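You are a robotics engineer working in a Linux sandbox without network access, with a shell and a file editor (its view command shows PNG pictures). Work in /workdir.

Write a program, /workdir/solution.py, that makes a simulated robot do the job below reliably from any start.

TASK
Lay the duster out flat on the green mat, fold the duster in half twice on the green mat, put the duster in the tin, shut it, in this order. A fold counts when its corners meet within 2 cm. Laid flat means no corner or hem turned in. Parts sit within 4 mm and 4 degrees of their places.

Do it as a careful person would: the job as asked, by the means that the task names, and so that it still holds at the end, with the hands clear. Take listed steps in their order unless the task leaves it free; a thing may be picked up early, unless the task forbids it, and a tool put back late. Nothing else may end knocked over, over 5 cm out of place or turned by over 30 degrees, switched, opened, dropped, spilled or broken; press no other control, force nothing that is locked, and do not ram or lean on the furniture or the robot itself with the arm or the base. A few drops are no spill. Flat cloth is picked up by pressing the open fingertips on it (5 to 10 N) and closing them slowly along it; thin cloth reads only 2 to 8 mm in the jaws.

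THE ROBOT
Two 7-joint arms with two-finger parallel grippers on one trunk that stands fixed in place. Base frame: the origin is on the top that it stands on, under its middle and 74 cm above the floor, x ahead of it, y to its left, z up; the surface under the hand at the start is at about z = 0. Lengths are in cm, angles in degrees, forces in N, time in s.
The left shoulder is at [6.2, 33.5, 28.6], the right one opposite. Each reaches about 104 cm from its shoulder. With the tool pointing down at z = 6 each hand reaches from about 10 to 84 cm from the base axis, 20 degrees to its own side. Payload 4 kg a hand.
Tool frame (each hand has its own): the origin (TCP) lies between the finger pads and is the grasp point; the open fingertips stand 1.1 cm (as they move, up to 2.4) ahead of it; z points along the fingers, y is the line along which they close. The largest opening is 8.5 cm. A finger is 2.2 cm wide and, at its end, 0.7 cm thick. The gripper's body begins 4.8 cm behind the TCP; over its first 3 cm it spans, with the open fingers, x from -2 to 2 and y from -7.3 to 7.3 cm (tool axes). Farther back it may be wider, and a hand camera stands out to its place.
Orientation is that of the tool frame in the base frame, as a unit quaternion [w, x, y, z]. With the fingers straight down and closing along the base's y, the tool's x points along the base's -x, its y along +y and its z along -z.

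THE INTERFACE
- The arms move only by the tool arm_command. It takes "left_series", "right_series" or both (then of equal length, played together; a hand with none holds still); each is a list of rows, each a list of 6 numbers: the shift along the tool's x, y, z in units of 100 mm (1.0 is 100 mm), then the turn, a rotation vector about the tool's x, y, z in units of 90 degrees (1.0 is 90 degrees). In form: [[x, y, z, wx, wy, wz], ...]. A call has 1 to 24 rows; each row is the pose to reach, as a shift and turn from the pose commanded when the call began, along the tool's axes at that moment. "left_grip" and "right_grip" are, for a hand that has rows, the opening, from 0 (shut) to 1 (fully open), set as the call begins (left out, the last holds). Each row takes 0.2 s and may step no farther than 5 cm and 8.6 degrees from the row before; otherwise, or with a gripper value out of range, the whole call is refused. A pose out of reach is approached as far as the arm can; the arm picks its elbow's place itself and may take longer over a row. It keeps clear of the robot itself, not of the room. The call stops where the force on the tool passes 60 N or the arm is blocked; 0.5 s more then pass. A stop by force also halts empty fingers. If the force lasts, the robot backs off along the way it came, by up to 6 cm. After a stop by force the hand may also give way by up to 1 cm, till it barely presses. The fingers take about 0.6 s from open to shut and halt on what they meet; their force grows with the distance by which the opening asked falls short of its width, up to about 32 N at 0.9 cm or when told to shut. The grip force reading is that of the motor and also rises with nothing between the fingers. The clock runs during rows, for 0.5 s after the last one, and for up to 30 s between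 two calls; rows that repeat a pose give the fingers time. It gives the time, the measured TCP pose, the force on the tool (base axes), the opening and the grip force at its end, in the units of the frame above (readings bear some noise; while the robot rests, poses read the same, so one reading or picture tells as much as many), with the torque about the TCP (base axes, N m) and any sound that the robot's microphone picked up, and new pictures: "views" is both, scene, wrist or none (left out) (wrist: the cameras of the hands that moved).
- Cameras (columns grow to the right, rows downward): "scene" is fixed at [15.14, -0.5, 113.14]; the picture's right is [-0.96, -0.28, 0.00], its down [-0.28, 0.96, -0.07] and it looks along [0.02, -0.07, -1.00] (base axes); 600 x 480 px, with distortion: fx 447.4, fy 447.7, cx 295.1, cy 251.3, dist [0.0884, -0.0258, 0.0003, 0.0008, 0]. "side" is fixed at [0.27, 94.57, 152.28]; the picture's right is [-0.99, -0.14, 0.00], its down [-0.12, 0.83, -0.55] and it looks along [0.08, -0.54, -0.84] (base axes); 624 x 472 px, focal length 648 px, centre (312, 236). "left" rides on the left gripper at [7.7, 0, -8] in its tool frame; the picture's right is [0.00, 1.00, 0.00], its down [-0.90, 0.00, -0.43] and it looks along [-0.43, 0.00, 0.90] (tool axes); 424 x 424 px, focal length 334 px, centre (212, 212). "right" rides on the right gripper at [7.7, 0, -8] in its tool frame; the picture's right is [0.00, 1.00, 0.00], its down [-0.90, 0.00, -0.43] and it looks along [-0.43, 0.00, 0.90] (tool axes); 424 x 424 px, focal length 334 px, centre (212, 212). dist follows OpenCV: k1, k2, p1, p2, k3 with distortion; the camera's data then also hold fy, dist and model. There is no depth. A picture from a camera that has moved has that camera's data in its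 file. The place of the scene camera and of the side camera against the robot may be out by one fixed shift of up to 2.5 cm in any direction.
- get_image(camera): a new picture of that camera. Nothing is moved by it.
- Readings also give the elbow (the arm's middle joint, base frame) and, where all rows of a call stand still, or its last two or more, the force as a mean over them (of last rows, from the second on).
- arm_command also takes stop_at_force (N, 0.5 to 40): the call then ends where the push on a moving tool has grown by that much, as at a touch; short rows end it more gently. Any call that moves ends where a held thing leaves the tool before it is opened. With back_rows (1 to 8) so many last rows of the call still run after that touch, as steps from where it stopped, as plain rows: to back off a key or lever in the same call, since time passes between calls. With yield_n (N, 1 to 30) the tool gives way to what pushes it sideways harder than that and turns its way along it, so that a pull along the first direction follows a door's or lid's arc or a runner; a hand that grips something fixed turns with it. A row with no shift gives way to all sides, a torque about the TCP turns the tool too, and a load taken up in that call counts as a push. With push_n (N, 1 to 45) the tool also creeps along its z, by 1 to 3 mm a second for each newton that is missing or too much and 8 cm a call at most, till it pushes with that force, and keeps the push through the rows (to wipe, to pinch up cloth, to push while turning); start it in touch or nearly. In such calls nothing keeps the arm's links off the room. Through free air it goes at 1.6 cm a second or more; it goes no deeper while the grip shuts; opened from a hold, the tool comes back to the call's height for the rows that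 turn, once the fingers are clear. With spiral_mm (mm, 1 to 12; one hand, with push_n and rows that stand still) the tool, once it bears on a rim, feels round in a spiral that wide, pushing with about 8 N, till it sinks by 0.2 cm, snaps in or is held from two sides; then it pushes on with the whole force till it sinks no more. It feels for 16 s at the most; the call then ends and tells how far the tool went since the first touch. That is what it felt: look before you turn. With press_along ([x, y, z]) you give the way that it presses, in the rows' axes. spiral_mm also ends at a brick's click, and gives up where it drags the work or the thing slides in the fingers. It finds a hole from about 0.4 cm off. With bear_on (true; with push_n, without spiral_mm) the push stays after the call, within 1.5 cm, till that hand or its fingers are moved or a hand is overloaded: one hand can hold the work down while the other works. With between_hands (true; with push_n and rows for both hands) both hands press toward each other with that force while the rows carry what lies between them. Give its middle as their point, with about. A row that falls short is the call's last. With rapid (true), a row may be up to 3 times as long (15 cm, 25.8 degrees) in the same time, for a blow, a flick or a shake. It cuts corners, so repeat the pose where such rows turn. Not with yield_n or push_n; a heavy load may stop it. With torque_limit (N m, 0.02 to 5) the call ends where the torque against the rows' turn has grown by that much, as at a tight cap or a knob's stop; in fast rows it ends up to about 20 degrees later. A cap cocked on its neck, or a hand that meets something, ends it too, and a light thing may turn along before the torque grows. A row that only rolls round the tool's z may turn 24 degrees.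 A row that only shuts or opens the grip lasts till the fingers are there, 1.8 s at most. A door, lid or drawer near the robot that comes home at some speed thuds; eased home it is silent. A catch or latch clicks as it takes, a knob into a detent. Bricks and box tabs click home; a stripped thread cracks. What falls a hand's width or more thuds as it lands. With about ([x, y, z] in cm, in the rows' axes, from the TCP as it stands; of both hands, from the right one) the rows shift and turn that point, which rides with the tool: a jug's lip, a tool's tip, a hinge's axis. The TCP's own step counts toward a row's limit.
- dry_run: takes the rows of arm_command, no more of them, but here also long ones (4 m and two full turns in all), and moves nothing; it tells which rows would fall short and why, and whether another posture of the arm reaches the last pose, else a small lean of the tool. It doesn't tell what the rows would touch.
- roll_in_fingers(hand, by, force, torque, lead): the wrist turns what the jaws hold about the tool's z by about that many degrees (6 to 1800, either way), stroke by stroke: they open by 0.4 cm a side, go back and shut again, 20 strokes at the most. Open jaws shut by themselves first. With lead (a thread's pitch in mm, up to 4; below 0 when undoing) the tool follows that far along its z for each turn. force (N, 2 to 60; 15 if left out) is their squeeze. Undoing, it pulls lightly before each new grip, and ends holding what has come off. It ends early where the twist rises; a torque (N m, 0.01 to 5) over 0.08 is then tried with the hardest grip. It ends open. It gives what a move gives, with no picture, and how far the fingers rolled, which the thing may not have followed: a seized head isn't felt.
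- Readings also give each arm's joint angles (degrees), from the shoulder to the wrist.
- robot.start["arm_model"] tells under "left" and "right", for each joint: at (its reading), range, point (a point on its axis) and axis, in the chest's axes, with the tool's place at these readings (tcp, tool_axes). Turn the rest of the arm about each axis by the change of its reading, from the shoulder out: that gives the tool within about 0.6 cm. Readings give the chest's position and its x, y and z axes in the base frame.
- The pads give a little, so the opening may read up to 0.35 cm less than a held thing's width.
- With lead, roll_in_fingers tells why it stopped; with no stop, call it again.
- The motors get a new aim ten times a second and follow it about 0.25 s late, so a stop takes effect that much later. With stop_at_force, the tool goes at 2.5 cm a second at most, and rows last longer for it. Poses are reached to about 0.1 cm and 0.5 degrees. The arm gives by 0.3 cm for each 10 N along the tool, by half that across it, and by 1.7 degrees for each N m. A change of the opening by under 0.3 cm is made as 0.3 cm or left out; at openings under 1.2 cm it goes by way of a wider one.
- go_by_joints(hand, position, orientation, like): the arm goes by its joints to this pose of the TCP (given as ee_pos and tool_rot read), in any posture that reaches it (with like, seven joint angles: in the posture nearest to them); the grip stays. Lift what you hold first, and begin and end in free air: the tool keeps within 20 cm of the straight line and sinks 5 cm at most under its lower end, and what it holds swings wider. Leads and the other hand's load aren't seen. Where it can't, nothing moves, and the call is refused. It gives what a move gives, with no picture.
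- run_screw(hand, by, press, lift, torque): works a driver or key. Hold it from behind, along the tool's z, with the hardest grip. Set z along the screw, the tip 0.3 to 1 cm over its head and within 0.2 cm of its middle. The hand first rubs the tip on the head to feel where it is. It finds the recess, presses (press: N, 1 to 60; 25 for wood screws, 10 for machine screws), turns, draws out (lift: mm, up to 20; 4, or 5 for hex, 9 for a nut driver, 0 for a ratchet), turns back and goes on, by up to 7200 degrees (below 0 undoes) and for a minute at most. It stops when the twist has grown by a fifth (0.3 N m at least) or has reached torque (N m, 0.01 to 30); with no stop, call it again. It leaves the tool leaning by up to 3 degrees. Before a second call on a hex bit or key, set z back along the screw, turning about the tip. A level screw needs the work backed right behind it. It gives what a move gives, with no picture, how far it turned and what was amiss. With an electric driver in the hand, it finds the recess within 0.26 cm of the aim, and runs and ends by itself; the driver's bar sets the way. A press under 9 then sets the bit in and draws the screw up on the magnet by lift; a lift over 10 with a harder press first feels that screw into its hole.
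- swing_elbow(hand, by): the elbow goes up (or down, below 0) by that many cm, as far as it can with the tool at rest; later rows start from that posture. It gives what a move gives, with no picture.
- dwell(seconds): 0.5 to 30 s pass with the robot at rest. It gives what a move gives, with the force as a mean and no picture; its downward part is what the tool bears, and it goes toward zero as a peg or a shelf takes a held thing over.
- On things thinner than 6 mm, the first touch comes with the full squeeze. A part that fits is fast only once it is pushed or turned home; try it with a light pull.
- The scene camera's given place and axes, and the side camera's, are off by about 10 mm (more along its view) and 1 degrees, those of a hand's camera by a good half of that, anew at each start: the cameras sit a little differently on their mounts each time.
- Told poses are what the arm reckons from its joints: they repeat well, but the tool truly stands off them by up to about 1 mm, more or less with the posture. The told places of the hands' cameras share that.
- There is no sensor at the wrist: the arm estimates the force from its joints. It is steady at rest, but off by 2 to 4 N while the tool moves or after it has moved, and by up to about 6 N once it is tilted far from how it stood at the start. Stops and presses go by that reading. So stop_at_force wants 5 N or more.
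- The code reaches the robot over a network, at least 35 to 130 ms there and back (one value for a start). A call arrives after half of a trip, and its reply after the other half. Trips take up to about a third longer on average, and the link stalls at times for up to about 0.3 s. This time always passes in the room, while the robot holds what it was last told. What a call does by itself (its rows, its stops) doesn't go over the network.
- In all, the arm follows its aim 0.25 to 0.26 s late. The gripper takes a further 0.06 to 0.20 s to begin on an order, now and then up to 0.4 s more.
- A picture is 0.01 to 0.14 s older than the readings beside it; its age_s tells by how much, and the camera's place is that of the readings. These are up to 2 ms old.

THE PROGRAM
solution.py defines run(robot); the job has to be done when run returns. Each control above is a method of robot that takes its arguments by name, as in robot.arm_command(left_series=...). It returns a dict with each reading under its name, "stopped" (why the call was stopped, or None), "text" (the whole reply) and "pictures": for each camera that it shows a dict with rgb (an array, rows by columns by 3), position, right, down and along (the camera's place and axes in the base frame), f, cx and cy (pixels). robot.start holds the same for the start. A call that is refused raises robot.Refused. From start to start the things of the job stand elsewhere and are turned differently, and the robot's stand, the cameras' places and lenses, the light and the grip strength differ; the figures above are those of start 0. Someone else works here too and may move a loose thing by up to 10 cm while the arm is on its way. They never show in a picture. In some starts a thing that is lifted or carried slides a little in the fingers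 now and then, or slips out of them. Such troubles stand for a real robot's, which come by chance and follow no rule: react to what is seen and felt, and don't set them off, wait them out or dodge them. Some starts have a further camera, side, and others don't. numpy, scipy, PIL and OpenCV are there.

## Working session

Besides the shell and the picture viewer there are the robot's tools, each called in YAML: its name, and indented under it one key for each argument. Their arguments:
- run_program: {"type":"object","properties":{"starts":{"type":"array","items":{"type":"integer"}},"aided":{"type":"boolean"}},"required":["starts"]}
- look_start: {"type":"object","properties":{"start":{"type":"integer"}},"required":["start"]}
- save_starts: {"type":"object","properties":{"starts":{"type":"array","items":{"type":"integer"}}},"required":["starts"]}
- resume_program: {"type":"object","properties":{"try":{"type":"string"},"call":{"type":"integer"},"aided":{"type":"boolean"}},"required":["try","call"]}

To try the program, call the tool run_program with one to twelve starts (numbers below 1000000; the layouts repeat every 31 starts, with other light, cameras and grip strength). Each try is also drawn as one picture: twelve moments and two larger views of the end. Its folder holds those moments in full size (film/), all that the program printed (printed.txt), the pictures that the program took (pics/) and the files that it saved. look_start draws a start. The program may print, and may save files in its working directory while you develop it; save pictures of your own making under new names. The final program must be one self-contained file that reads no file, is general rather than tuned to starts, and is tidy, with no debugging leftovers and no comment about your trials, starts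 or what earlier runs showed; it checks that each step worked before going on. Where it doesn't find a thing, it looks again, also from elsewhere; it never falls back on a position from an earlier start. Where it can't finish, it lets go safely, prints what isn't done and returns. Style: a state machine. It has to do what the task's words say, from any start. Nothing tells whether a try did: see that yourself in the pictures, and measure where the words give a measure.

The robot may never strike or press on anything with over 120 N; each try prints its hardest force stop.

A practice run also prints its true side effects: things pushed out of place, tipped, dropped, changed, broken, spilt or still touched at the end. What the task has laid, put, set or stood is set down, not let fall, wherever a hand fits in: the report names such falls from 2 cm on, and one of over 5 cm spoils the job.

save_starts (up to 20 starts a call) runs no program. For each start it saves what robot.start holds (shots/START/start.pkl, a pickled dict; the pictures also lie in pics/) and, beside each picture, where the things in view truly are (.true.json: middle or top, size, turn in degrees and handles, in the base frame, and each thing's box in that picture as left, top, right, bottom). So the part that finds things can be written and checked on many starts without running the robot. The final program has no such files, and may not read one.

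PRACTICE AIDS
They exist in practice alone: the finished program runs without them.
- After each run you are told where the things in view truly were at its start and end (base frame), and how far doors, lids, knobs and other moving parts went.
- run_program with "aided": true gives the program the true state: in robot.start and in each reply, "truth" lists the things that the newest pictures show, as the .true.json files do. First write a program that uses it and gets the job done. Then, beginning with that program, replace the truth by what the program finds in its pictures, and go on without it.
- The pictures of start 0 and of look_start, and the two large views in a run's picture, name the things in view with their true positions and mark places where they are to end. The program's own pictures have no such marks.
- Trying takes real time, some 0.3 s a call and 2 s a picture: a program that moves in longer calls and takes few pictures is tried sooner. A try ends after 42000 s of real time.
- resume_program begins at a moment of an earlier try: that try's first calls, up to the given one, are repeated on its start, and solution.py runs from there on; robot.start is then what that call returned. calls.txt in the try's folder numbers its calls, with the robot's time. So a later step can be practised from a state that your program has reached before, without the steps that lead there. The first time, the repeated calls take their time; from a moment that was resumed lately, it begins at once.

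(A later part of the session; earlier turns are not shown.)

run_program:
  starts: [8,26,13,3,0,6,7,9,10,12,14,18]
  aided: true

```text
start 8: the program ran to its end; ended at 497 s after 261 calls; force stops 0; side effects: none; picture: runs/038_start8/film.png
truly, at the start (base frame, cm): duster middle [9.6, -16.4, 2.0], its own corners [[4.8, -12.3, 0.2], [8.7, -26.4, 0.5], [11.3, -25.2, 2.4], [14.7, -4.0, 0.2]], 33% lying open; green mat top [15.0, 17.0, 0.2], turned -90.0 degrees; tin top [34.8, -1.2, 0.6], turned 165.0 degrees; tin middle [34.8, -1.2, 2.7], turned 165.0 degrees; tin lid middle [37.7, -36.8, 1.8], turned -156.0 degrees
truly, at the end (base frame, cm): duster middle [34.6, -0.9, 1.1], its own corners [[28.6, 6.0, 1.6], [30.3, 6.3, 1.8], [30.0, 7.5, 1.4], [30.5, 7.7, 0.8]], 27% lying open; green mat top [15.0, 17.0, 0.2], turned -90.0 degrees; tin top [34.9, -1.2, 0.6], turned 166.0 degrees; tin middle [35.0, -1.2, 2.7], turned 166.0 degrees; tin lid middle [35.0, -1.3, 6.2], turned 165.0 degrees; keypad phone leaflet middle [43.4, 64.0, 13.3], turned -90.0 degrees; new screen middle [24.0, 46.5, 1.3], turned -90.0 degrees; screen rest middle [23.5, 46.5, 0.6], turned -90.0 degrees; yellow scrap tray middle [8.0, 45.5, 1.3], turned -90.0 degrees

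start 26: the program ran to its end; ended at 353 s after 167 calls; force stops 0; side effects: none; picture: runs/038_start26/film.png
truly, at the start (base frame, cm): duster middle [4.6, -17.1, 2.0], its own corners [[0.2, -12.2, 0.1], [1.0, -27.2, 0.1], [7.6, -26.9, 0.1], [11.6, -5.5, 0.2]], 34% lying open; green mat top [15.0, 17.0, 0.2], turned -90.0 degrees; tin top [37.7, -10.6, 0.4], turned 24.0 degrees; tin middle [37.7, -10.6, 2.5], turned 24.0 degrees; tin lid middle [35.0, -40.6, 1.8], turned 131.0 degrees
truly, at the end (base frame, cm): duster middle [24.4, 15.0, 0.8], its own corners [[20.1, 1.6, 0.6], [20.6, 1.7, 0.7], [18.5, 28.2, 1.2], [18.5, 28.8, 0.7]], 46% lying open; green mat top [15.0, 17.0, 0.2], turned -90.0 degrees; tin top [47.6, -20.6, 0.4], turned 25.0 degrees; tin middle [47.6, -20.6, 2.5], turned 25.0 degrees; tin lid middle [35.0, -40.6, 1.8], turned 131.0 degrees; red battery cover middle [17.5, 64.0, 2.4], turned -90.0 degrees; inner frame middle [17.5, 64.0, 2.4], turned -90.0 degrees; keypad phone leaflet middle [43.4, 64.0, 13.3], turned -90.0 degrees; new screen middle [24.0, 46.5, 1.3], turned -90.0 degrees; screen rest middle [23.5, 46.5, 0.6], turned -90.0 degrees; yellow scrap tray middle [8.0, 45.5, 1.3], turned -90.0 degrees
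fold_twice: the duster's edge does not come between the fingers
START OVER
ENOUGH

start 13: the program ran to its end; ended at 557 s after 288 calls; force stops 0; side effects: none; picture: runs/038_start13/film.png
truly, at the start (base frame, cm): duster middle [11.0, -14.7, 1.9], its own corners [[5.2, -12.3, 0.1], [7.0, -22.9, 2.4], [15.6, -25.1, 0.7], [14.3, -2.1, 0.1]], 37% lying open; green mat top [15.0, 17.0, 0.2], turned -90.0 degrees; tin top [45.9, -3.6, 0.4], turned 78.0 degrees; tin middle [45.9, -3.6, 2.5], turned 78.0 degrees; tin lid middle [37.1, -37.6, 1.8], turned 18.0 degrees
truly, at the end (base frame, cm): duster middle [23.6, 14.9, 0.6], its own corners [[17.8, 0.8, 0.5], [17.6, 28.7, 0.3], [18.2, 28.5, 0.7], [17.8, 1.4, 0.8]], 48% lying open; green mat top [15.0, 17.0, 0.2], turned -90.0 degrees; tin top [54.0, -3.6, 0.4], turned 90.0 degrees; tin middle [54.0, -3.6, 2.5], turned 90.0 degrees; tin lid middle [37.1, -37.6, 1.8], turned 18.0 degrees; red battery cover middle [17.5, 64.0, 2.4], turned -90.0 degrees; keypad phone leaflet middle [43.4, 64.0, 13.3], turned -90.0 degrees; new screen middle [24.0, 46.5, 1.3], turned -90.0 degrees; screen rest middle [23.5, 46.5, 0.6], turned -90.0 degrees; yellow scrap tray middle [8.0, 45.5, 1.3], turned -90.0 degrees
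fold_twice: the duster does not come into the fingers
START OVER
ENOUGH

start 3: the program ran to its end; ended at 492 s after 228 calls; force stops 0; side effects: none; picture: runs/038_start3/film.png
truly, at the start (base frame, cm): duster middle [9.8, -16.3, 1.7], its own corners [[6.0, -12.4, 0.1], [7.4, -27.2, 0.3], [13.6, -26.5, 0.1], [16.1, -3.4, 0.2]], 40% lying open; green mat top [15.0, 17.0, 0.2], turned -90.0 degrees; tin top [40.0, -9.5, 0.4], turned 107.0 degrees; tin middle [40.0, -9.5, 2.5], turned 107.0 degrees; tin lid middle [31.8, -34.5, 1.8], turned 77.0 degrees
truly, at the end (base frame, cm): duster middle [40.0, -10.0, 0.9], its own corners [[32.6, -6.3, 1.2], [32.3, -4.8, 1.6], [31.7, -5.2, 1.0], [31.9, -5.1, 0.7]], 27% lying open; green mat top [15.0, 17.0, 0.2], turned -90.0 degrees; tin top [40.1, -9.4, 0.5], turned 105.0 degrees; tin middle [40.1, -9.4, 2.6], turned 105.0 degrees; tin lid middle [40.1, -9.4, 6.2], turned 105.0 degrees; keypad phone leaflet middle [43.4, 64.0, 13.3], turned -90.0 degrees; new screen middle [24.0, 46.5, 1.3], turned -90.0 degrees; screen rest middle [23.5, 46.5, 0.6], turned -90.0 degrees; yellow scrap tray middle [8.0, 45.5, 1.3], turned -90.0 degrees

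start 0: the program ran to its end; ended at 444 s after 215 calls; force stops 0; side effects: none; picture: runs/038_start0/film.png
truly, at the start (base frame, cm): duster middle [10.2, -13.2, 2.0], its own corners [[6.0, -10.5, 0.1], [10.5, -23.5, 0.1], [14.7, -23.5, 0.1], [12.4, -1.9, 0.3]], 33% lying open; green mat top [15.0, 17.0, 0.2], turned -90.0 degrees; tin top [44.9, -7.2, 0.4], turned 54.0 degrees; tin middle [44.9, -7.2, 2.5], turned 54.0 degrees; tin lid middle [33.5, -42.2, 1.8], turned 7.0 degrees
truly, at the end (base frame, cm): duster middle [45.5, -8.2, 0.9], its own corners [[36.5, -10.4, 0.8], [35.9, -8.2, 0.5], [36.8, -10.2, 0.7], [37.0, -9.6, 0.6]], 27% lying open; green mat top [15.0, 17.0, 0.2], turned -90.0 degrees; tin top [45.1, -7.2, 0.4], turned 53.0 degrees; tin middle [45.1, -7.2, 2.5], turned 53.0 degrees; tin lid middle [45.2, -7.2, 6.1], turned -37.0 degrees; red battery cover middle [17.5, 64.0, 2.4], turned -90.0 degrees; keypad phone leaflet middle [43.4, 64.0, 13.3], turned -90.0 degrees; new screen middle [24.0, 46.5, 1.3], turned -90.0 degrees; screen rest middle [23.5, 46.5, 0.6], turned -90.0 degrees; yellow scrap tray middle [8.0, 45.5, 1.3], turned -90.0 degrees

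start 6: the program ran to its end; ended at 438 s after 216 calls; force stops 0; side effects: none; picture: runs/038_start6/film.png
truly, at the start (base frame, cm): duster middle [9.7, -14.6, 1.7], its own corners [[7.0, -12.4, 0.1], [9.1, -23.9, 0.1], [10.9, -25.6, 0.1], [14.6, -5.8, 0.1]], 33% lying open; green mat top [15.0, 17.0, 0.2], turned -90.0 degrees; tin top [38.6, -15.1, 0.4], turned -76.0 degrees; tin middle [38.6, -15.1, 2.5], turned -76.0 degrees; tin lid middle [33.2, -42.3, 1.8], turned 5.0 degrees
truly, at the end (base frame, cm): duster middle [23.8, 15.1, 0.7], its own corners [[17.6, 1.4, 0.3], [17.4, 1.4, 1.3], [18.4, 28.9, 1.8], [18.5, 28.7, 1.5]], 46% lying open; green mat top [15.0, 17.0, 0.2], turned -90.0 degrees; tin top [40.7, -20.9, 0.4], turned -90.0 degrees; tin middle [40.7, -20.9, 2.5], turned -90.0 degrees; tin lid middle [33.2, -42.3, 1.8], turned 5.0 degrees; red battery cover middle [17.5, 64.0, 2.4], turned -90.0 degrees; inner frame middle [17.5, 64.0, 2.4], turned -90.0 degrees; red faceplate middle [17.5, 64.0, 1.9], turned -90.0 degrees; keypad phone leaflet middle [43.4, 64.0, 13.3], turned -90.0 degrees; new screen middle [24.0, 46.5, 1.3], turned -90.0 degrees; screen rest middle [23.5, 46.5, 0.6], turned -90.0 degrees; yellow scrap tray middle [8.0, 45.5, 1.3], turned -90.0 degrees
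fold_twice: the duster does not come into the fingers
START OVER
ENOUGH

start 7: the program ran to its end; ended at 443 s after 213 calls; force stops 0; side effects: none; picture: runs/038_start7/film.png
truly, at the start (base frame, cm): duster middle [9.1, -15.8, 1.7], its own corners [[3.7, -15.0, 0.1], [9.0, -26.4, 0.1], [13.0, -25.5, 0.3], [14.0, -2.2, 0.5]], 38% lying open; green mat top [15.0, 17.0, 0.2], turned -90.0 degrees; tin top [48.3, -1.7, 0.4], turned 23.0 degrees; tin middle [48.3, -1.7, 2.5], turned 23.0 degrees; tin lid middle [38.9, -34.9, 1.8], turned 36.0 degrees
truly, at the end (base frame, cm): duster middle [47.4, -2.3, 0.9], its own corners [[38.7, -1.0, 1.0], [39.2, 0.2, 1.1], [38.4, 1.1, 0.9], [38.6, 1.5, 0.6]], 27% lying open; green mat top [15.0, 17.0, 0.2], turned -90.0 degrees; tin top [48.3, -1.7, 0.4], turned 22.0 degrees; tin middle [48.3, -1.7, 2.5], turned 22.0 degrees; tin lid middle [48.4, -1.7, 6.1], turned 22.0 degrees; red battery cover middle [17.5, 64.0, 2.4], turned -90.0 degrees; inner frame middle [17.5, 64.0, 2.4], turned -90.0 degrees; keypad phone leaflet middle [43.4, 64.0, 13.3], turned -90.0 degrees; new screen middle [24.0, 46.5, 1.3], turned -90.0 degrees; screen rest middle [23.5, 46.5, 0.6], turned -90.0 degrees; yellow scrap tray middle [8.0, 45.5, 1.3], turned -90.0 degrees

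start 9: the program ran to its end; ended at 357 s after 163 calls; force stops 0; side effects: none; picture: runs/038_start9/film.png
truly, at the start (base frame, cm): duster middle [10.0, -14.5, 1.8], its own corners [[5.1, -11.8, 0.1], [12.5, -23.7, 0.1], [12.6, -24.7, 0.1], [13.1, -2.9, 0.3]], 33% lying open; green mat top [15.0, 17.0, 0.2], turned -90.0 degrees; tin top [43.8, -10.2, 0.4], turned -142.0 degrees; tin middle [43.8, -10.2, 2.5], turned -142.0 degrees; tin lid middle [36.9, -37.2, 1.8], turned -91.0 degrees
truly, at the end (base frame, cm): duster middle [24.5, 15.1, 0.9], its own corners [[19.3, 3.5, 1.8], [23.1, 5.0, 1.8], [18.4, 28.0, 1.5], [18.5, 28.6, 0.3]], 45% lying open; green mat top [15.0, 17.0, 0.2], turned -90.0 degrees; tin top [54.0, -10.1, 0.4], turned 179.0 degrees; tin middle [54.0, -10.1, 2.5], turned 179.0 degrees; tin lid middle [36.9, -37.2, 1.8], turned -91.0 degrees; keypad phone leaflet middle [43.4, 64.0, 13.3], turned -90.0 degrees; new screen middle [24.0, 46.5, 1.3], turned -90.0 degrees; screen rest middle [23.5, 46.5, 0.6], turned -90.0 degrees; yellow scrap tray middle [8.0, 45.5, 1.3], turned -90.0 degrees
fold_twice: the duster slipped out of the fingers
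START OVER
ENOUGH

start 10: the program ran to its end; ended at 482 s after 234 calls; force stops 0; side effects: none; picture: runs/038_start10/film.png
truly, at the start (base frame, cm): duster middle [7.4, -15.2, 1.6], its own corners [[7.5, -13.6, 0.1], [4.7, -24.4, 0.4], [7.4, -26.1, 0.1], [15.8, -4.5, 0.1]], 36% lying open; green mat top [15.0, 17.0, 0.2], turned -90.0 degrees; tin top [42.0, -10.4, 0.4], turned 20.0 degrees; tin middle [42.0, -10.4, 2.5], turned 20.0 degrees; tin lid middle [32.5, -38.0, 1.8], turned -82.0 degrees
truly, at the end (base frame, cm): duster middle [43.3, -12.2, 0.9], its own corners [[35.4, -8.7, 1.9], [35.2, -8.3, 2.0], [35.0, -7.5, 0.9], [35.1, -7.9, 0.7]], 27% lying open; green mat top [15.0, 17.0, 0.2], turned -90.0 degrees; tin top [42.1, -10.4, 0.4], turned 20.0 degrees; tin middle [42.1, -10.4, 2.5], turned 20.0 degrees; tin lid middle [42.2, -10.4, 6.1], turned -69.0 degrees; keypad phone leaflet middle [43.4, 64.0, 13.3], turned -90.0 degrees; new screen middle [24.0, 46.5, 1.3], turned -90.0 degrees; screen rest middle [23.5, 46.5, 0.6], turned -90.0 degrees; yellow scrap tray middle [8.0, 45.5, 1.3], turned -90.0 degrees

start 12: the program ran to its end; ended at 473 s after 227 calls; force stops 0; side effects: none; picture: runs/038_start12/film.png
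truly, at the start (base frame, cm): duster middle [9.6, -16.7, 1.7], its own corners [[4.2, -14.1, 0.1], [10.2, -26.0, 0.5], [14.6, -26.5, 0.1], [15.7, -4.3, 0.1]], 40% lying open; green mat top [15.0, 17.0, 0.2], turned -90.0 degrees; tin top [46.4, -12.5, 0.4], turned 16.0 degrees; tin middle [46.4, -12.5, 2.5], turned 16.0 degrees; tin lid middle [38.1, -39.3, 1.8], turned 62.0 degrees
truly, at the end (base frame, cm): duster middle [46.3, -14.1, 0.9], its own corners [[38.6, -11.3, 1.1], [38.5, -10.0, 0.9], [38.1, -8.8, 0.9], [38.1, -8.7, 0.6]], 27% lying open; green mat top [15.0, 17.0, 0.2], turned -90.0 degrees; tin top [46.5, -12.6, 0.4], turned 15.0 degrees; tin middle [46.5, -12.6, 2.5], turned 15.0 degrees; tin lid middle [46.5, -12.7, 6.1], turned 106.0 degrees; keypad phone leaflet middle [43.4, 64.0, 13.3], turned -90.0 degrees; new screen middle [24.0, 46.5, 1.3], turned -90.0 degrees; screen rest middle [23.5, 46.5, 0.6], turned -90.0 degrees; yellow scrap tray middle [8.0, 45.5, 1.3], turned -90.0 degrees

start 14: the program ran to its end; ended at 449 s after 218 calls; force stops 0; side effects: none; picture: runs/038_start14/film.png
truly, at the start (base frame, cm): duster middle [11.2, -17.8, 1.9], its own corners [[6.4, -14.6, 0.1], [10.1, -27.7, 0.6], [17.0, -27.5, 0.2], [15.0, -5.8, 0.2]], 35% lying open; green mat top [15.0, 17.0, 0.2], turned -90.0 degrees; tin top [42.4, -2.8, 0.5], turned -135.0 degrees; tin middle [42.5, -2.8, 2.6], turned -135.0 degrees; tin lid middle [23.4, -43.1, 1.8], turned 97.0 degrees
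truly, at the end (base frame, cm): duster middle [42.1, -3.5, 1.0], its own corners [[33.5, -3.8, 1.2], [32.7, -2.9, 1.2], [32.7, -3.0, 0.9], [33.0, -2.9, 0.7]], 26% lying open; green mat top [15.0, 17.0, 0.2], turned -90.0 degrees; tin top [42.5, -2.9, 0.5], turned -135.0 degrees; tin middle [42.5, -2.9, 2.6], turned -135.0 degrees; tin lid middle [42.5, -3.0, 6.2], turned 135.0 degrees; red battery cover middle [17.5, 64.0, 2.4], turned -90.0 degrees; inner frame middle [17.5, 64.0, 2.4], turned -90.0 degrees; keypad phone leaflet middle [43.4, 64.0, 13.3], turned -90.0 degrees; new screen middle [24.0, 46.5, 1.3], turned -90.0 degrees; screen rest middle [23.5, 46.5, 0.6], turned -90.0 degrees; yellow scrap tray middle [8.0, 45.5, 1.3], turned -90.0 degrees

start 18: the program ran to its end; ended at 558 s after 260 calls; force stops 0; side effects: none; picture: runs/038_start18/film.png
truly, at the start (base frame, cm): duster middle [5.9, -16.4, 1.6], its own corners [[1.4, -11.7, 0.1], [3.3, -25.5, 0.5], [10.5, -27.0, 2.5], [10.3, -3.1, 0.1]], 38% lying open; green mat top [15.0, 17.0, 0.2], turned -90.0 degrees; tin top [48.5, 1.0, 0.4], turned -90.0 degrees; tin middle [48.5, 1.0, 2.5], turned -90.0 degrees; tin lid middle [31.1, -39.0, 1.8], turned -119.0 degrees
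truly, at the end (base frame, cm): duster middle [50.0, -1.4, 1.3], its own corners [[45.1, 7.5, 0.7], [44.1, 6.2, 0.5], [44.7, 4.5, 0.5], [45.6, 3.2, 0.5]], 26% lying open; green mat top [15.0, 17.0, 0.2], turned -90.0 degrees; tin top [48.7, 1.6, 0.4], turned -90.0 degrees; tin middle [48.7, 1.6, 2.5], turned -90.0 degrees; tin lid middle [48.8, 1.7, 6.1], turned -90.0 degrees; red battery cover middle [17.5, 64.0, 2.4], turned -90.0 degrees; inner frame middle [17.5, 64.0, 2.4], turned -90.0 degrees; keypad phone leaflet middle [43.4, 64.0, 13.3], turned -90.0 degrees; new screen middle [24.0, 46.5, 1.3], turned -90.0 degrees; screen rest middle [23.5, 46.5, 0.6], turned -90.0 degrees; yellow scrap tray middle [8.0, 45.5, 1.3], turned -90.0 degrees
```

```bash
cd /workdir; python3 t18.py 038
```

```text
runs/038_start0
  flat@99 0.97 z[0.3, 0.8, 1.1, 1.2]
  f1@126 [0.5 0.9]
     pinch  True w0.24
  check_folds@161 max4.3 xy4.2 z[1.6, 0.6, 1.6, 1.1] top2.8
  S1
     pinch  True w0.96
  check_tin@201 max2.3 xy2.3 z[0.8, 0.5, 0.7, 0.6] top2.7
runs/038_start3
  flat@98 0.98 z[0.3, 0.3, 1.0, 0.3]
  f1@125 [0.5 1.2]
     pinch  True w0.2
  check_folds@160 max1.6 xy1.6 z[0.9, 1.2, 0.7, 0.3] top1.9
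  S0
     pinch  True w1.04
  check_tin@197 max1.5 xy1.4 z[1.2, 1.6, 1.0, 0.7] top2.0
  check_tin@213 max1.6 xy1.5 z[1.2, 1.6, 1.0, 0.7] top2.0
runs/038_start6
  flat@132 0.99 z[0.3, 1.0, 1.0, 0.3]
  f1@159 [0.5 1. ]
     pinch  False w0.0
     pinch  False w0.0
     pinch  False w0.0
  PRINT fold_twice: the duster does not come into the fingers
  f1@213 [0.4 1. ]
  PRINT START OVER
runs/038_start7
  flat@99 0.98 z[0.3, 0.3, 0.7, 0.3]
  f1@126 [0.1 0.5]
     pinch  True w0.16
  check_folds@161 max1.6 xy1.6 z[1.0, 1.1, 0.5, 0.3] top2.8
  S0
     pinch  True w0.97
  check_tin@198 max2.5 xy2.5 z[1.0, 1.1, 0.9, 0.6] top2.5
runs/038_start8
  flat@134 0.98 z[0.3, 1.1, 1.2, 1.7]
  f1@161 [0.8 1.7]
     pinch  False w0.0
     pinch  True w0.14
  check_folds@209 max2.5 xy2.5 z[1.1, 0.8, 1.2, 0.3] top2.1
  S0
     pinch  True w1.04
  check_tin@246 max2.7 xy2.5 z[1.6, 1.8, 1.4, 0.8] top2.9
runs/038_start9
  flat@99 0.97 z[0.3, 0.7, 1.0, 1.3]
  f1@126 [0.7 1.2]
     pinch  True w0.19
  PRINT fold_twice: the duster slipped out of the fingers
  f1@161 [1.3 4.1]
  PRINT START OVER
runs/038_start10
  flat@109 0.98 z[0.7, 0.3, 1.0, 0.4]
  f1@136 [0.3 0.8]
     pinch  True w0.21
  check_folds@171 max2.0 xy1.5 z[1.8, 1.7, 0.6, 0.5] top2.3
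  S2
     pinch  True w0.25
     pinch  scooped w2.39
  check_tin@219 max1.6 xy1.3 z[1.9, 2.0, 0.9, 0.7] top2.4
runs/038_start12
  flat@112 0.98 z[0.3, 1.0, 1.0, 0.3]
  f1@139 [0.4 0.8]
     pinch  True w0.15
  check_folds@174 max1.9 xy1.8 z[0.9, 0.8, 0.6, 0.5] top2.1
  S0
     pinch  True w0.95
  check_tin@212 max2.7 xy2.6 z[1.1, 0.9, 0.9, 0.6] top2.5
runs/038_start13
  flat@202 0.98 z[0.3, 1.8, 0.8, 0.5]
  f1@230 [0.5 0.7]
     pinch  False w0.0
     pinch  False w0.0
     pinch  False w0.0
  PRINT fold_twice: the duster does not come into the fingers
  f1@285 [0.7 0.7]
  PRINT START OVER
runs/038_start14
  flat@101 0.98 z[0.3, 0.3, 0.9, 0.3]
  f1@128 [0.2 1. ]
     pinch  True w0.21
  check_folds@163 max1.3 xy1.3 z[0.8, 0.7, 0.6, 0.3] top2.1
  S1
     pinch  True w0.59
  check_tin@203 max1.2 xy1.2 z[1.2, 1.2, 0.9, 0.7] top2.9
runs/038_start18
  flat@122 0.98 z[1.2, 1.0, 1.0, 0.9]
  f1@149 [0.9 1.1]
     pinch  True w0.16
  check_folds@184 max3.4 xy2.2 z[3.1, 0.3, 0.4, 0.3] top3.1
  S2
     pinch  True w0.19
     pinch  scooped w2.4
  check_tin@231 max4.3 xy4.3 z[0.7, 0.5, 0.5, 0.5] top4.0
  check_tin@245 max4.3 xy4.3 z[0.7, 0.5, 0.5, 0.5] top4.0
runs/038_start26
  flat@101 0.97 z[0.3, 0.3, 0.9, 0.3]
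  f1@128 [0.2 0.7]
     pinch  True w0.2
  PRINT fold_twice: the duster's edge does not come between the fingers
  f1@165 [0.5 0.8]
  PRINT START OVER
```

```bash
cd /workdir; ls; wc -l dev/*.py | tail -50; cat mk.sh
```

```text
__pycache__
c.py
cal1.pkl
cal31.pkl
cal35.pkl
cal4.pkl
cal8.pkl
common.py
dev
dev_016
dev_025
dev_028
dev_029
dev_030
dev_031
dev_037
drift.py
e.py
e1.py
e2.py
f19.txt
f3.txt
ff.sh
final.py
k1.py
k2.py
k3.py
ld.py
lg.py
m.png
m0.png
m1.png
m2.png
mk.sh
mon.py
o.py
off.py
pics
runs
shots
show.py
show2.py
sl.py
solution.py
st.py
start0
sub.py
t1.py
t10.py
t11.py
t12.py
t13.py
t14.py
t15.py
t16.py
t17.py
t18.py
t2.py
t3.py
t4.py
t5.py
t6.py
t7.py
t8.py
t9.py
tr.py
v.py
w.py
z.py
   209 dev/arms.py
   121 dev/cloth.py
   229 dev/core.py
    51 dev/eyes.py
    91 dev/fake.py
   151 dev/flat.py
    43 dev/fold.py
    60 dev/fold2.py
    40 dev/fold3.py
    47 dev/fold4.py
     1 dev/full.py
   199 dev/hands.py
    62 dev/lay1.py
    12 dev/lid1.py
   166 dev/main.py
    50 dev/sc1.py
    86 dev/sc2.py
   116 dev/scene.py
   191 dev/sight.py
    28 dev/spy.py
    33 dev/st4.py
   134 dev/tin.py
   134 dev/tri.py
   100 dev/two.py
    68 dev/x3.py
  2422 total
cd /workdir/dev; cat core.py sight.py cloth.py arms.py eyes.py scene.py hands.py flat.py fold.py tin.py main.py > ../final.py
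if [ -n "$1" ]; then cat ../final.py spy.py x3.py $1.py > ../solution.py; else cp ../final.py ../solution.py; fi; cd ..; python3 -m py_compile solution.py
```

```bash
cd /workdir; cat dev/core.py dev/arms.py
```

```text
from collections import namedtuple
from itertools import product

import cv2
import numpy as np
from scipy.ndimage import gaussian_filter1d, maximum_filter1d
from scipy.optimize import least_squares, minimize
from scipy.spatial.transform import Rotation as Rot

# ---------------------------------------------------------------- geometry

HANDS = ("left", "right")
OTHER = {"left": "right", "right": "left"}
SHOULDER = {"left": np.array([6.0, 33.0, 28.6]), "right": np.array([6.0, -33.0, 28.6])}
UPPER_ARM, FOREARM, WRIST_TO_TCP = 42.1, 31.5, 31.0
TCP_TO_TIP = 2.3
FULL_OPENING, FINGER, FINGER_LINK = 8.5, 0.7, 5.7
SAFE_GAP = 2.5
UP = np.array([0, 0, 1.0, 0, 0, 0])

# Balls that enclose the hand: x, y, z in the tool frame, and radius.
HAND_BALLS = np.array([
    [0, 1.8, 0.6, 1.3], [0, -1.8, 0.6, 1.3], [0, 2.4, -2.2, 1.7], [0, -2.4, -2.2, 1.7],
    [0, 4.6, -6.3, 2.5], [0, -4.6, -6.3, 2.5], [0, 0, -6.3, 2.8], [0, 0, -11, 4.4], [-4.2, 0, -10.5, 2.6],
    [7.9, 0, -9.3, 2.2], [4.8, 2.6, -15, 2.7], [4.8, -2.6, -15, 2.7],
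    [0, 0, -17.5, 4.3], [0, 0, -24, 4.3], [0, 0, -31, 5.5]])

# The robot's fixed parts as rods: one end, other end, radius.
FIXED_RODS = [((6, 33, 0), (6, 33, 16), 4.8), ((6, -33, 0), (6, -33, 16), 4.8),
              ((6, 33, 16), (6, 33, 29), 6.2), ((6, -33, 16), (6, -33, 29), 6.2),
              ((0, 0, -1), (0, 0, 0), 5.6), ((0, 0, 0), (0, 0, 9), 3.2), ((6.6, -2.2, 12), (6.6, 2.2, 12), 1.5),
              ((6.6, 2.2, 12), (-10, 2.2, 12), 1.5), ((6.6, -2.2, 12), (-10, -2.2, 12), 1.5),
              ((0, 0, 12), (-16, 0, 74), 2.8)]


def unit(deg):
    return np.array([np.cos(np.radians(deg)), np.sin(np.radians(deg))])


def heading(v):
    return np.degrees(np.arctan2(v[1], v[0]))


def nearest(angle, to, period=360):
    return to + (angle - to + period / 2) % period - period / 2


def dist(a, b):
    return float(np.linalg.norm(np.asarray(a, float) - b))


def pose(xy, z, yaw, lean=0.0, toward=0.0):
    """Fingertip place, heading of the hand's camera side, and lean of the hand's body."""
    return np.r_[xy[0], xy[1], z, yaw, lean * unit(toward)]


def turned(p, xy, turn):
    """Pose p, taken level to another place and turned about the upright."""
    return pose(xy, p[2], p[3] + turn, np.hypot(*p[4:]), heading(p[4:]) + turn)


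def lean_matrix(p):
    return Rot.from_rotvec(np.c_[-p[:, 5], p[:, 4], np.zeros(len(p))], degrees=True).as_matrix()


def frames(poses):
    """TCP places and tool rotations of poses."""
    p = np.atleast_2d(poses)
    turn = Rot.from_euler("z", p[:, 3:4], degrees=True).as_matrix() * [1, -1, -1]
    rot = lean_matrix(p) @ turn
    return p[:, :3] - TCP_TO_TIP * rot[:, :, 2], rot


def posture(hand, poses):
    """Elbow-up joint angles (degrees, signs of the left arm), elbows and wrists of poses."""
    tcp, rot = frames(poses)
    wrist = tcp - WRIST_TO_TCP * rot[:, :, 2]
    v = wrist - SHOULDER[hand]
    span = np.linalg.norm(v, axis=1)
    swing = np.arctan2(v[:, 1], v[:, 0])
    bend = np.arccos(np.clip((span**2 - UPPER_ARM**2 - FOREARM**2) / (2 * UPPER_ARM * FOREARM), -1, 1))
    lift = np.arccos(v[:, 2] / span) - np.arctan2(FOREARM * np.sin(bend), UPPER_ARM + FOREARM * np.cos(bend))
    upper = Rot.from_euler("ZY", np.c_[swing, lift]).as_matrix()[:, :, 2]
    m = Rot.from_euler("ZY", np.c_[swing, lift + bend]).as_matrix().transpose(0, 2, 1) @ (rot * [-1, -1, 1])
    angles = np.c_[-swing, lift, 0 * lift, bend, np.arctan2(m[:, 1, 2], m[:, 0, 2]),
                   np.arccos(np.clip(m[:, 2, 2], -1, 1)), np.arctan2(m[:, 2, 1], -m[:, 2, 0])]
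    angles = np.degrees(angles)
    angles[:, 6] = nearest(angles[:, 6], -angles[:, 0] - np.atleast_2d(poses)[:, 3])
    return angles, SHOULDER[hand] + UPPER_ARM * upper, wrist


def foresee(hand, angles, poses):
    """Joint angles and elbows along poses, each reached with the least motion of the joints, as the arm does it."""
    signs = [-1, 1, 1, 1, 1, 1, 1]
    q, course = np.radians(angles) * signs, []
    for wrist, goal in zip(posture(hand, poses)[2], frames(poses)[1] * [-1, -1, 1]):
        for _ in range(2):
            rot, axes = np.eye(3), []
            for k, angle in enumerate(q):
                axes.append(rot[:, 2 - k % 2])
                rot = Rot.from_rotvec(angle * axes[-1]).as_matrix() @ rot
            elbow, fore = SHOULDER[hand] + UPPER_ARM * axes[2], FOREARM * axes[4]
            levers = [elbow + fore - SHOULDER[hand]] * 3 + [fore] + [0 * fore] * 3
            error = np.r_[wrist - elbow - fore, Rot.from_matrix(goal @ rot.T).as_rotvec()]
            q = q + np.linalg.pinv(np.c_[np.cross(axes, levers), axes].T) @ error
        course.append(np.r_[np.degrees(q) * signs, elbow])
    return np.hsplit(np.array(course), [7])


def unwound(hand, poses):
    """Poses with their yaw counted so that the last joint is within half a turn of its middle."""
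    p = np.array(poses, float)
    p[..., 3] += 360 * np.round(posture(hand, p)[0][:, 6] / 360).reshape(p.shape[:-1])
    return p


def roll_excess(hand, xy, yaw):
    """By how much an upright hand's yaw has to change for its last joint to stay well within range."""
    roll = posture(hand, pose(xy, 10, yaw))[0][0, 6]
    return roll - np.clip(roll, -155, 155)


def joint_margin(hand, poses):
    """Degrees left to the nearest joint limit or awkward posture."""
    q = posture(hand, poses)[0]
    return np.min([141 - q[:, 3], q[:, 3] - 15, q[:, 5] - 8, 114 - q[:, 5],
                   170 - abs(q[:, 6]), 110 - abs(q[:, 4])], axis=0)


def arm_balls(hand, poses, elbow=None):
    """Centres (pose, ball, xyz) and radii of balls round the hand, forearm and upper arm."""
    tcp, rot = frames(poses)
    _, guess, wrist = posture(hand, poses)
    elbow = guess if elbow is None else np.atleast_2d(elbow)
    parts = [tcp[:, None] + np.einsum("nij,bj->nbi", rot, HAND_BALLS[:, :3]),
             np.stack([wrist + (elbow - wrist) * t for t in (0.25, 0.5, 0.75, 1)], 1),
             np.stack([elbow + (SHOULDER[hand] - elbow) * t for t in (0.2, 0.4, 0.6)], 1)]
    return np.concatenate(parts, 1), np.r_[HAND_BALLS[:, 3], 4.5, 4.5, 5.5, 6.5, 6.0, 5.5, 5.5]


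def rod_distance(points, a, b):
    a, ab = np.asarray(a, float), np.subtract(b, a)
    t = np.clip((points - a) @ ab / (ab @ ab), 0, 1)
    return np.linalg.norm(points - a - t[..., None] * ab, axis=-1)


def ball_gap(first, second):
    (a, ra), (b, rb) = first, second
    gaps = np.linalg.norm(a[:, :, None] - b[:, None], axis=-1) - ra[:, None] - rb
    return gaps.min(axis=(1, 2))


class Rect:
    """A rectangle that lies level, with the height of its top."""

    def __init__(self, centre, yaw, size, top=0.0):
        self.centre, self.yaw, self.top = np.array(centre[:2], float), float(yaw), top
        self.size = np.broadcast_to(np.asarray(size, float), 2)

    def axes(self):
        return np.array([unit(self.yaw), unit(self.yaw + 90)])

    def at(self, u, v):
        return self.centre + np.array([u, v]) @ self.axes()

    def facing(self, yaw):
        """The same rectangle, with its first axis the one nearest to yaw."""
        quarters = round((nearest(self.yaw, yaw, 90) - self.yaw) / 90)
        return Rect(self.centre, self.yaw + 90 * quarters, np.roll(self.size, quarters), self.top)

    def corners(self):
        return np.array([self.at(*(self.size / 2 * s)) for s in ((1, 1), (-1, 1), (-1, -1), (1, -1))])

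    def rim(self, count=3):
        """Points round the outline, so many to a side."""
        corners = self.corners()
        return np.vstack([np.linspace(a, b, count, endpoint=False) for a, b in zip(corners, np.roll(corners, -1, 0))])

    def outside(self, xy):
        """Signed distance of points from the outline, below zero inside."""
        d = abs((np.asarray(xy)[..., :2] - self.centre) @ self.axes().T) - self.size / 2
        return np.linalg.norm(np.maximum(d, 0), axis=-1) + np.minimum(d.max(axis=-1), 0)

    def gap(self, points):
        return np.hypot(np.maximum(self.outside(points), 0), np.maximum(points[..., 2] - self.top, 0))


def clearance(hand, poses, boxes=()):
    """Smallest gap of the arm to the table, the robot's fixed parts, its own upper arm and boxes."""
    centres, radii = arm_balls(hand, poses)
    n = len(HAND_BALLS)
    gaps = [(centres[:, 2:, 2] - radii[2:]).min(1) + 1.0,
            ball_gap((centres[:, :n - 1], radii[:n - 1]), (centres[:, -3:], radii[-3:]))]
    gaps += [(rod_distance(centres[:, :-2], a, b) - r - radii[:-2]).min(1) for a, b, r in FIXED_RODS]
    gaps += [(box.gap(centres) - radii).min(1) for box in boxes]
    return np.min(gaps, axis=0)


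def room_for(hand, poses, boxes, other=None):
    """Gap (cm) of poses to everything, the other arm's balls included; limits count as gaps."""
    gaps = [clearance(hand, poses, boxes), 1 + joint_margin(hand, poses) / 3,
            (56 - np.linalg.norm(np.atleast_2d(poses)[:, 4:], axis=1)) / 4]
    if other is not None:
        gaps.append(ball_gap(arm_balls(hand, poses), other))
    return np.min(gaps, axis=0)


SWERVES = np.array([(0, 0, 0, yaw, x, y) for yaw in range(-40, 41, 20) for x in range(-40, 41, 8)
                    for y in range(-40, 41, 8) if np.hypot(x, y) <= 42], float)
SWERVE_COST = ((SWERVES / [1, 1, 1, 40, 24, 24])**2).sum(1)
SWERVE_STEP = (SWERVES[:, None, 3:] - SWERVES[:, 3:]) / [20, 8, 8]
SWERVE_STEP = np.where(abs(SWERVE_STEP).max(-1) > 1, np.inf, 0.4 * (SWERVE_STEP**2).sum(-1))


def swerve(hand, poses, boxes, other, fixed_end):
    """Leans and turns the hand along a fingertip path as little as keeps the arm clear."""
    cost, came_from = np.where(SWERVE_COST == 0, 0, np.inf), []
    for i in range(1, len(poses)):
        beside = other and (other[0][[min(i, len(other[0]) - 1)]], other[1])
        room = room_for(hand, poses[i] + SWERVES, boxes, beside)
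        total = cost[:, None] + SWERVE_STEP
        came_from.append(total.argmin(0))
        cost = total.min(0) + SWERVE_COST + 3 * np.maximum(SAFE_GAP - room, 0)**2
    chosen = [SWERVE_COST.argmin() if fixed_end else cost.argmin()]
    for back in came_from[::-1]:
        chosen.append(back[chosen[-1]])
    offsets = SWERVES[chosen[::-1]]
    offsets[1:-1] = (offsets[:-2] + 2 * offsets[1:-1] + offsets[2:]) / 4
    return poses + offsets


# ---------------------------------------------------------------- arms

MIRROR = {"left": np.ones(7), "right": np.array([-1, 1, -1, 1, -1, 1, -1])}
JOINT_LIMITS = np.array([175, 126, 175, 145, 175, 117, 175])
ELBOW_ROOM = 14.0
SWING_HEIGHT = 16.0
PIN_LEAD = 0.25


class Trouble(Exception):
    """A step did not go as planned."""


class Arms:
    """Moves both hands through poses given in the base frame."""

    def __init__(self, robot):
        self.robot, self.reading = robot, robot.start
        self.boxes, self.shut = [], dict.fromkeys(HANDS, False)

    def tcp(self, hand):
        w, x, y, z = self.reading[hand + "_tool_rot"]
        return np.array(self.reading[hand + "_ee_pos"], float), Rot.from_quat([x, y, z, w]).as_matrix()

    def width(self, hand):
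        return self.reading[hand + "_grip_width"]

    def holds(self, hand):
        """Whether the fingers are shut on something."""
        return self.shut[hand] and self.width(hand) > 0.015

    def force(self, hand):
        return np.array(self.reading[hand + "_wrist_force"], float)

    def where(self, hand):
        """The hand's pose, with its yaw counted the way the last joint has turned."""
        place, rot = self.tcp(hand)
        p = pose(place + TCP_TO_TIP * rot[:, 2], place[2] + TCP_TO_TIP * rot[2, 2], 0,
                 np.degrees(np.arccos(np.clip(-rot[2, 2], -1, 1))), heading(-rot[:, 2]))
        p[3] = heading((lean_matrix(p[None])[0].T @ rot)[:, 0])
        q = posture(hand, p)[0][0]
        turned = self.reading[hand + "_joint angles"][6] * MIRROR[hand][6]
        p[3] += 360 * np.round((q[6] - turned) / 360)
        return p

    def balls(self, hand):
        return arm_balls(hand, self.where(hand), self.reading[hand + "_elbow"])

    def trace(self, routes, step=3.5, turn=7.5):
        """Evenly spaced poses from where the hands are through their waypoints."""
        ways = {h: [self.where(h)] + list(np.atleast_2d(r)) for h, r in routes.items()}
        legs = max(map(len, ways.values()))
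        ways = np.array([w + w[-1:] * (legs - len(w)) for w in ways.values()])
        rows = []
        for a, b in zip(ways.swapaxes(0, 1)[:-1], ways.swapaxes(0, 1)[1:]):
            lean = np.linalg.norm(np.vstack([a, b])[:, 4:], axis=1).max()
            spin = np.linalg.norm((b - a)[:, 3:], axis=1).max() * (1 + lean / 220)
            shift = np.linalg.norm((b - a)[:, :3], axis=1).max() + TCP_TO_TIP * np.radians(spin) / 2
            n = int(np.ceil(max(shift / step, spin / turn, 1)))
            rows += [a + (b - a) * k / n for k in range(1, n + 1)]
        return dict(zip(routes, np.array(rows).swapaxes(0, 1)))

    def series(self, hand, poses):
        place, rot = self.tcp(hand)
        places, rots = frames(poses)
        turns = Rot.from_matrix(rot.T @ rots).as_rotvec(degrees=True)
        return np.c_[(places - place) @ rot / 10, turns / 90].tolist()

    def play(self, rows, grip=None, views="none", **options):
        """Runs rows of poses, in as many calls as they need; False if a call was stopped."""
        count = len(next(iter(rows.values())))
        self.shut.update({h: opening == 0 for h, opening in (grip or {}).items()})
        for part in np.array_split(np.arange(count), -(-count // 24)):
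            call = {h + "_series": self.series(h, r[part]) for h, r in rows.items()}
            call.update({h + "_grip": opening / FULL_OPENING for h, opening in (grip or {}).items()})
            self.reading = self.robot.arm_command(views=views if part[-1] == count - 1 else "none", **call, **options)
            stopped = self.reading["stopped"] or ""
            self.shut.update({h: False for h in rows if "thing left the tool" in stopped and h + " hand" in stopped})
            if stopped or "out of reach" in self.reading["text"]:
                return False
        return True

    def move(self, routes, step=3.5, turn=7.5, **options):
        return self.play(self.trace(routes, step, turn), **options)

    def hold(self, hands, rows, **options):
        return self.play({h: np.tile(self.where(h), (rows, 1)) for h in hands}, **options)

    def margin(self, rows):
        """Smallest gap (cm) along rows of poses; near joint limits count as small gaps."""
        balls = {h: arm_balls(h, rows[h]) if h in rows else self.balls(h) for h in HANDS}
        gaps = [ball_gap(balls["left"], balls["right"])]
        for hand, poses in rows.items():
            gaps += [clearance(hand, poses, self.boxes), 1 + joint_margin(hand, poses) / 3]
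        return np.min(gaps, axis=0)

    def steer(self, routes, fixed_end=True, step=2.5):
        """Poses along the routes, with the hands leaned and turned where they lack room."""
        plain = {h: np.vstack([self.where(h), r]) for h, r in self.trace(routes, step, 7.5).items()}
        rows = dict(plain)
        for mind_other in (False, True):
            for hand in rows:
                other = arm_balls(OTHER[hand], rows[OTHER[hand]]) if OTHER[hand] in rows else self.balls(OTHER[hand])
                if OTHER[hand] in rows and not mind_other:
                    other = None
                if room_for(hand, rows[hand], self.boxes, other)[2:].min(initial=np.inf) < SAFE_GAP - 0.7:
                    rows[hand] = swerve(hand, plain[hand], self.boxes, other, fixed_end)
        return {h: r[1:] for h, r in rows.items()}

    def set_posture(self, hand, p):
        """Takes the arm to pose p with its elbow straight up."""
        place, rot = frames(p)
        angles = posture(hand, p)[0][0] * MIRROR[hand]
        x, y, z, w = Rot.from_matrix(rot[0]).as_quat()
        self.reading = self.robot.go_by_joints(hand=hand, position=place[0].tolist(),
                                               orientation=[float(w), float(x), float(y), float(z)],
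                                               like=angles.tolist())

    def touch(self, hand, p, force=5):
        """Lowers a hand toward pose p till it meets something; False if it meets nothing."""
        return not self.move({hand: p}, step=0.5, stop_at_force=force)

    def press(self, hand, poses, push, **options):
        """Runs rows of poses with the hand pushing straight down."""
        return self.play({hand: np.array(poses)}, push_n=float(np.clip(push, 2, 40)),
                         press_along=(-self.tcp(hand)[1][2]).tolist(), **options)

    def bear_on(self, hand, p, opening, push):
        """Sets the fingertips on what lies at pose p; gives the force reading that stands for no push."""
        self.move({hand: [p + 4 * UP, p + UP]}, step=2.5, grip={hand: opening})
        zero = np.clip(self.force(hand)[2], -1, 4)
        self.touch(hand, p - 1.6 * UP)
        self.press(hand, [self.where(hand)] * 2, zero + push)
        return zero

    def pinch(self, hand, p, opening, push, inward=None):
        """Presses the open fingertips down at pose p and closes them along what they stand on.

        If inward is given, the finger on that side pins all layers and the other pushes their edges up to it.
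        """
        def close(width, force, shift):
            self.press(hand, [self.where(hand) + pose(shift, 0, 0)] * 3, zero + force, grip={hand: width})

        zero, across, stages = self.bear_on(hand, p, opening, push), np.zeros(2), 1
        if inward is not None:
            across, stages = unit(inward), round((opening - 1.4) / 0.7)
            close(opening, push, PIN_LEAD * across)
        for width in np.linspace(opening, 1.4, stages + 1)[1:]:
            close(width, push, across * (opening - 1.4) / stages / 2)
        close(0.5, 4, 0.3 * across)
        close(0, 3, 0.15 * unit(p[3]))
        self.hold([hand], 1)
        self.move({hand: self.where(hand) + 0.6 * UP})
        return self.holds(hand)

    def glide(self, routes, fixed_end=True, step=3.5, **options):
        """Moves along routes with the hands leaned as they need; a way without room is refused."""
        rows = self.trace(self.steer(routes, fixed_end, step), 4.4, 7.9)
        if self.margin(rows)[2:].min(initial=np.inf) < -1.0:
            raise Trouble("there is no room for the arms")
        return self.play(rows, **options)

    def strain(self, hand, poses):
        """Whether the elbow would come near a wall along poses, and whether it would stray from being straight up."""
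        angles, elbows = foresee(hand, self.reading[hand + "_joint angles"] * MIRROR[hand], poses)
        _, lift, roll, *_ = angles[-1]
        return (min(box.gap(elbows).min() for box in self.boxes) < ELBOW_ROOM,
                abs(roll) > np.clip(25 + 1.5 * lift, 25, 70) or (abs(angles) > JOINT_LIMITS - 2).any())

    def swing(self, hand, goal, **options):
        """Takes an empty hand to a pose by the arm's joints, which sets the elbow straight again."""
        start = self.where(hand)
        if start[2] < SWING_HEIGHT - 1:
            self.glide({hand: start + UP * (SWING_HEIGHT - start[2])}, fixed_end=False)
        try:
            self.set_posture(hand, goal + UP * max(SWING_HEIGHT - goal[2], 0))
        except self.robot.Refused:
            return False
        return self.glide({hand: goal}, **options)

    def way(self, hand, goal, height=11.0):
        """Rows from a hand to a pose, over what stands on the table and round the robot."""
        start = self.where(hand)
        near = dist(start[:2], goal[:2]) < 7
        rise, drop = (p + UP * max(0 if near else height - p[2], 0) for p in (start, goal))
        middle, best = (rise + drop) / 2, None
        for x, y, z in ((0, 0, 0), (10, 0, 6), (20, 0, 8), (10, -12, 6), (10, 12, 6), (0, 0, 16)):
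            route = [rise, middle + [x, y, z, 0, 0, 0], drop, goal]
            route = [b for a, b in zip([start] + route, route) if dist(a, b) > 0.01] or [goal]
            rows = self.trace(self.steer({hand: route}, step=4.0), 4.4, 7.9)
            gaps = self.margin(rows)
            merit = gaps[1:].min(initial=SAFE_GAP) - min(gaps[0], gaps[-1], SAFE_GAP)
            if best is None or merit > best[0]:
                best = merit, rows if gaps[1:].min(initial=SAFE_GAP) > -1.0 else None
            if merit > -1.2:
                break
        return best[1]

    def travel(self, hand, goal, **options):
        """Takes an empty hand to a pose."""
        rows = self.way(hand, goal)
        if rows and not any(self.strain(hand, rows[hand])) and self.play(rows, **options):
            return
        if not self.swing(hand, goal, **options):
            rows = self.way(hand, goal)
            if not rows or self.strain(hand, rows[hand])[0] or not self.play(rows, **options):
                raise Trouble(f"the {hand} hand does not get through")
```

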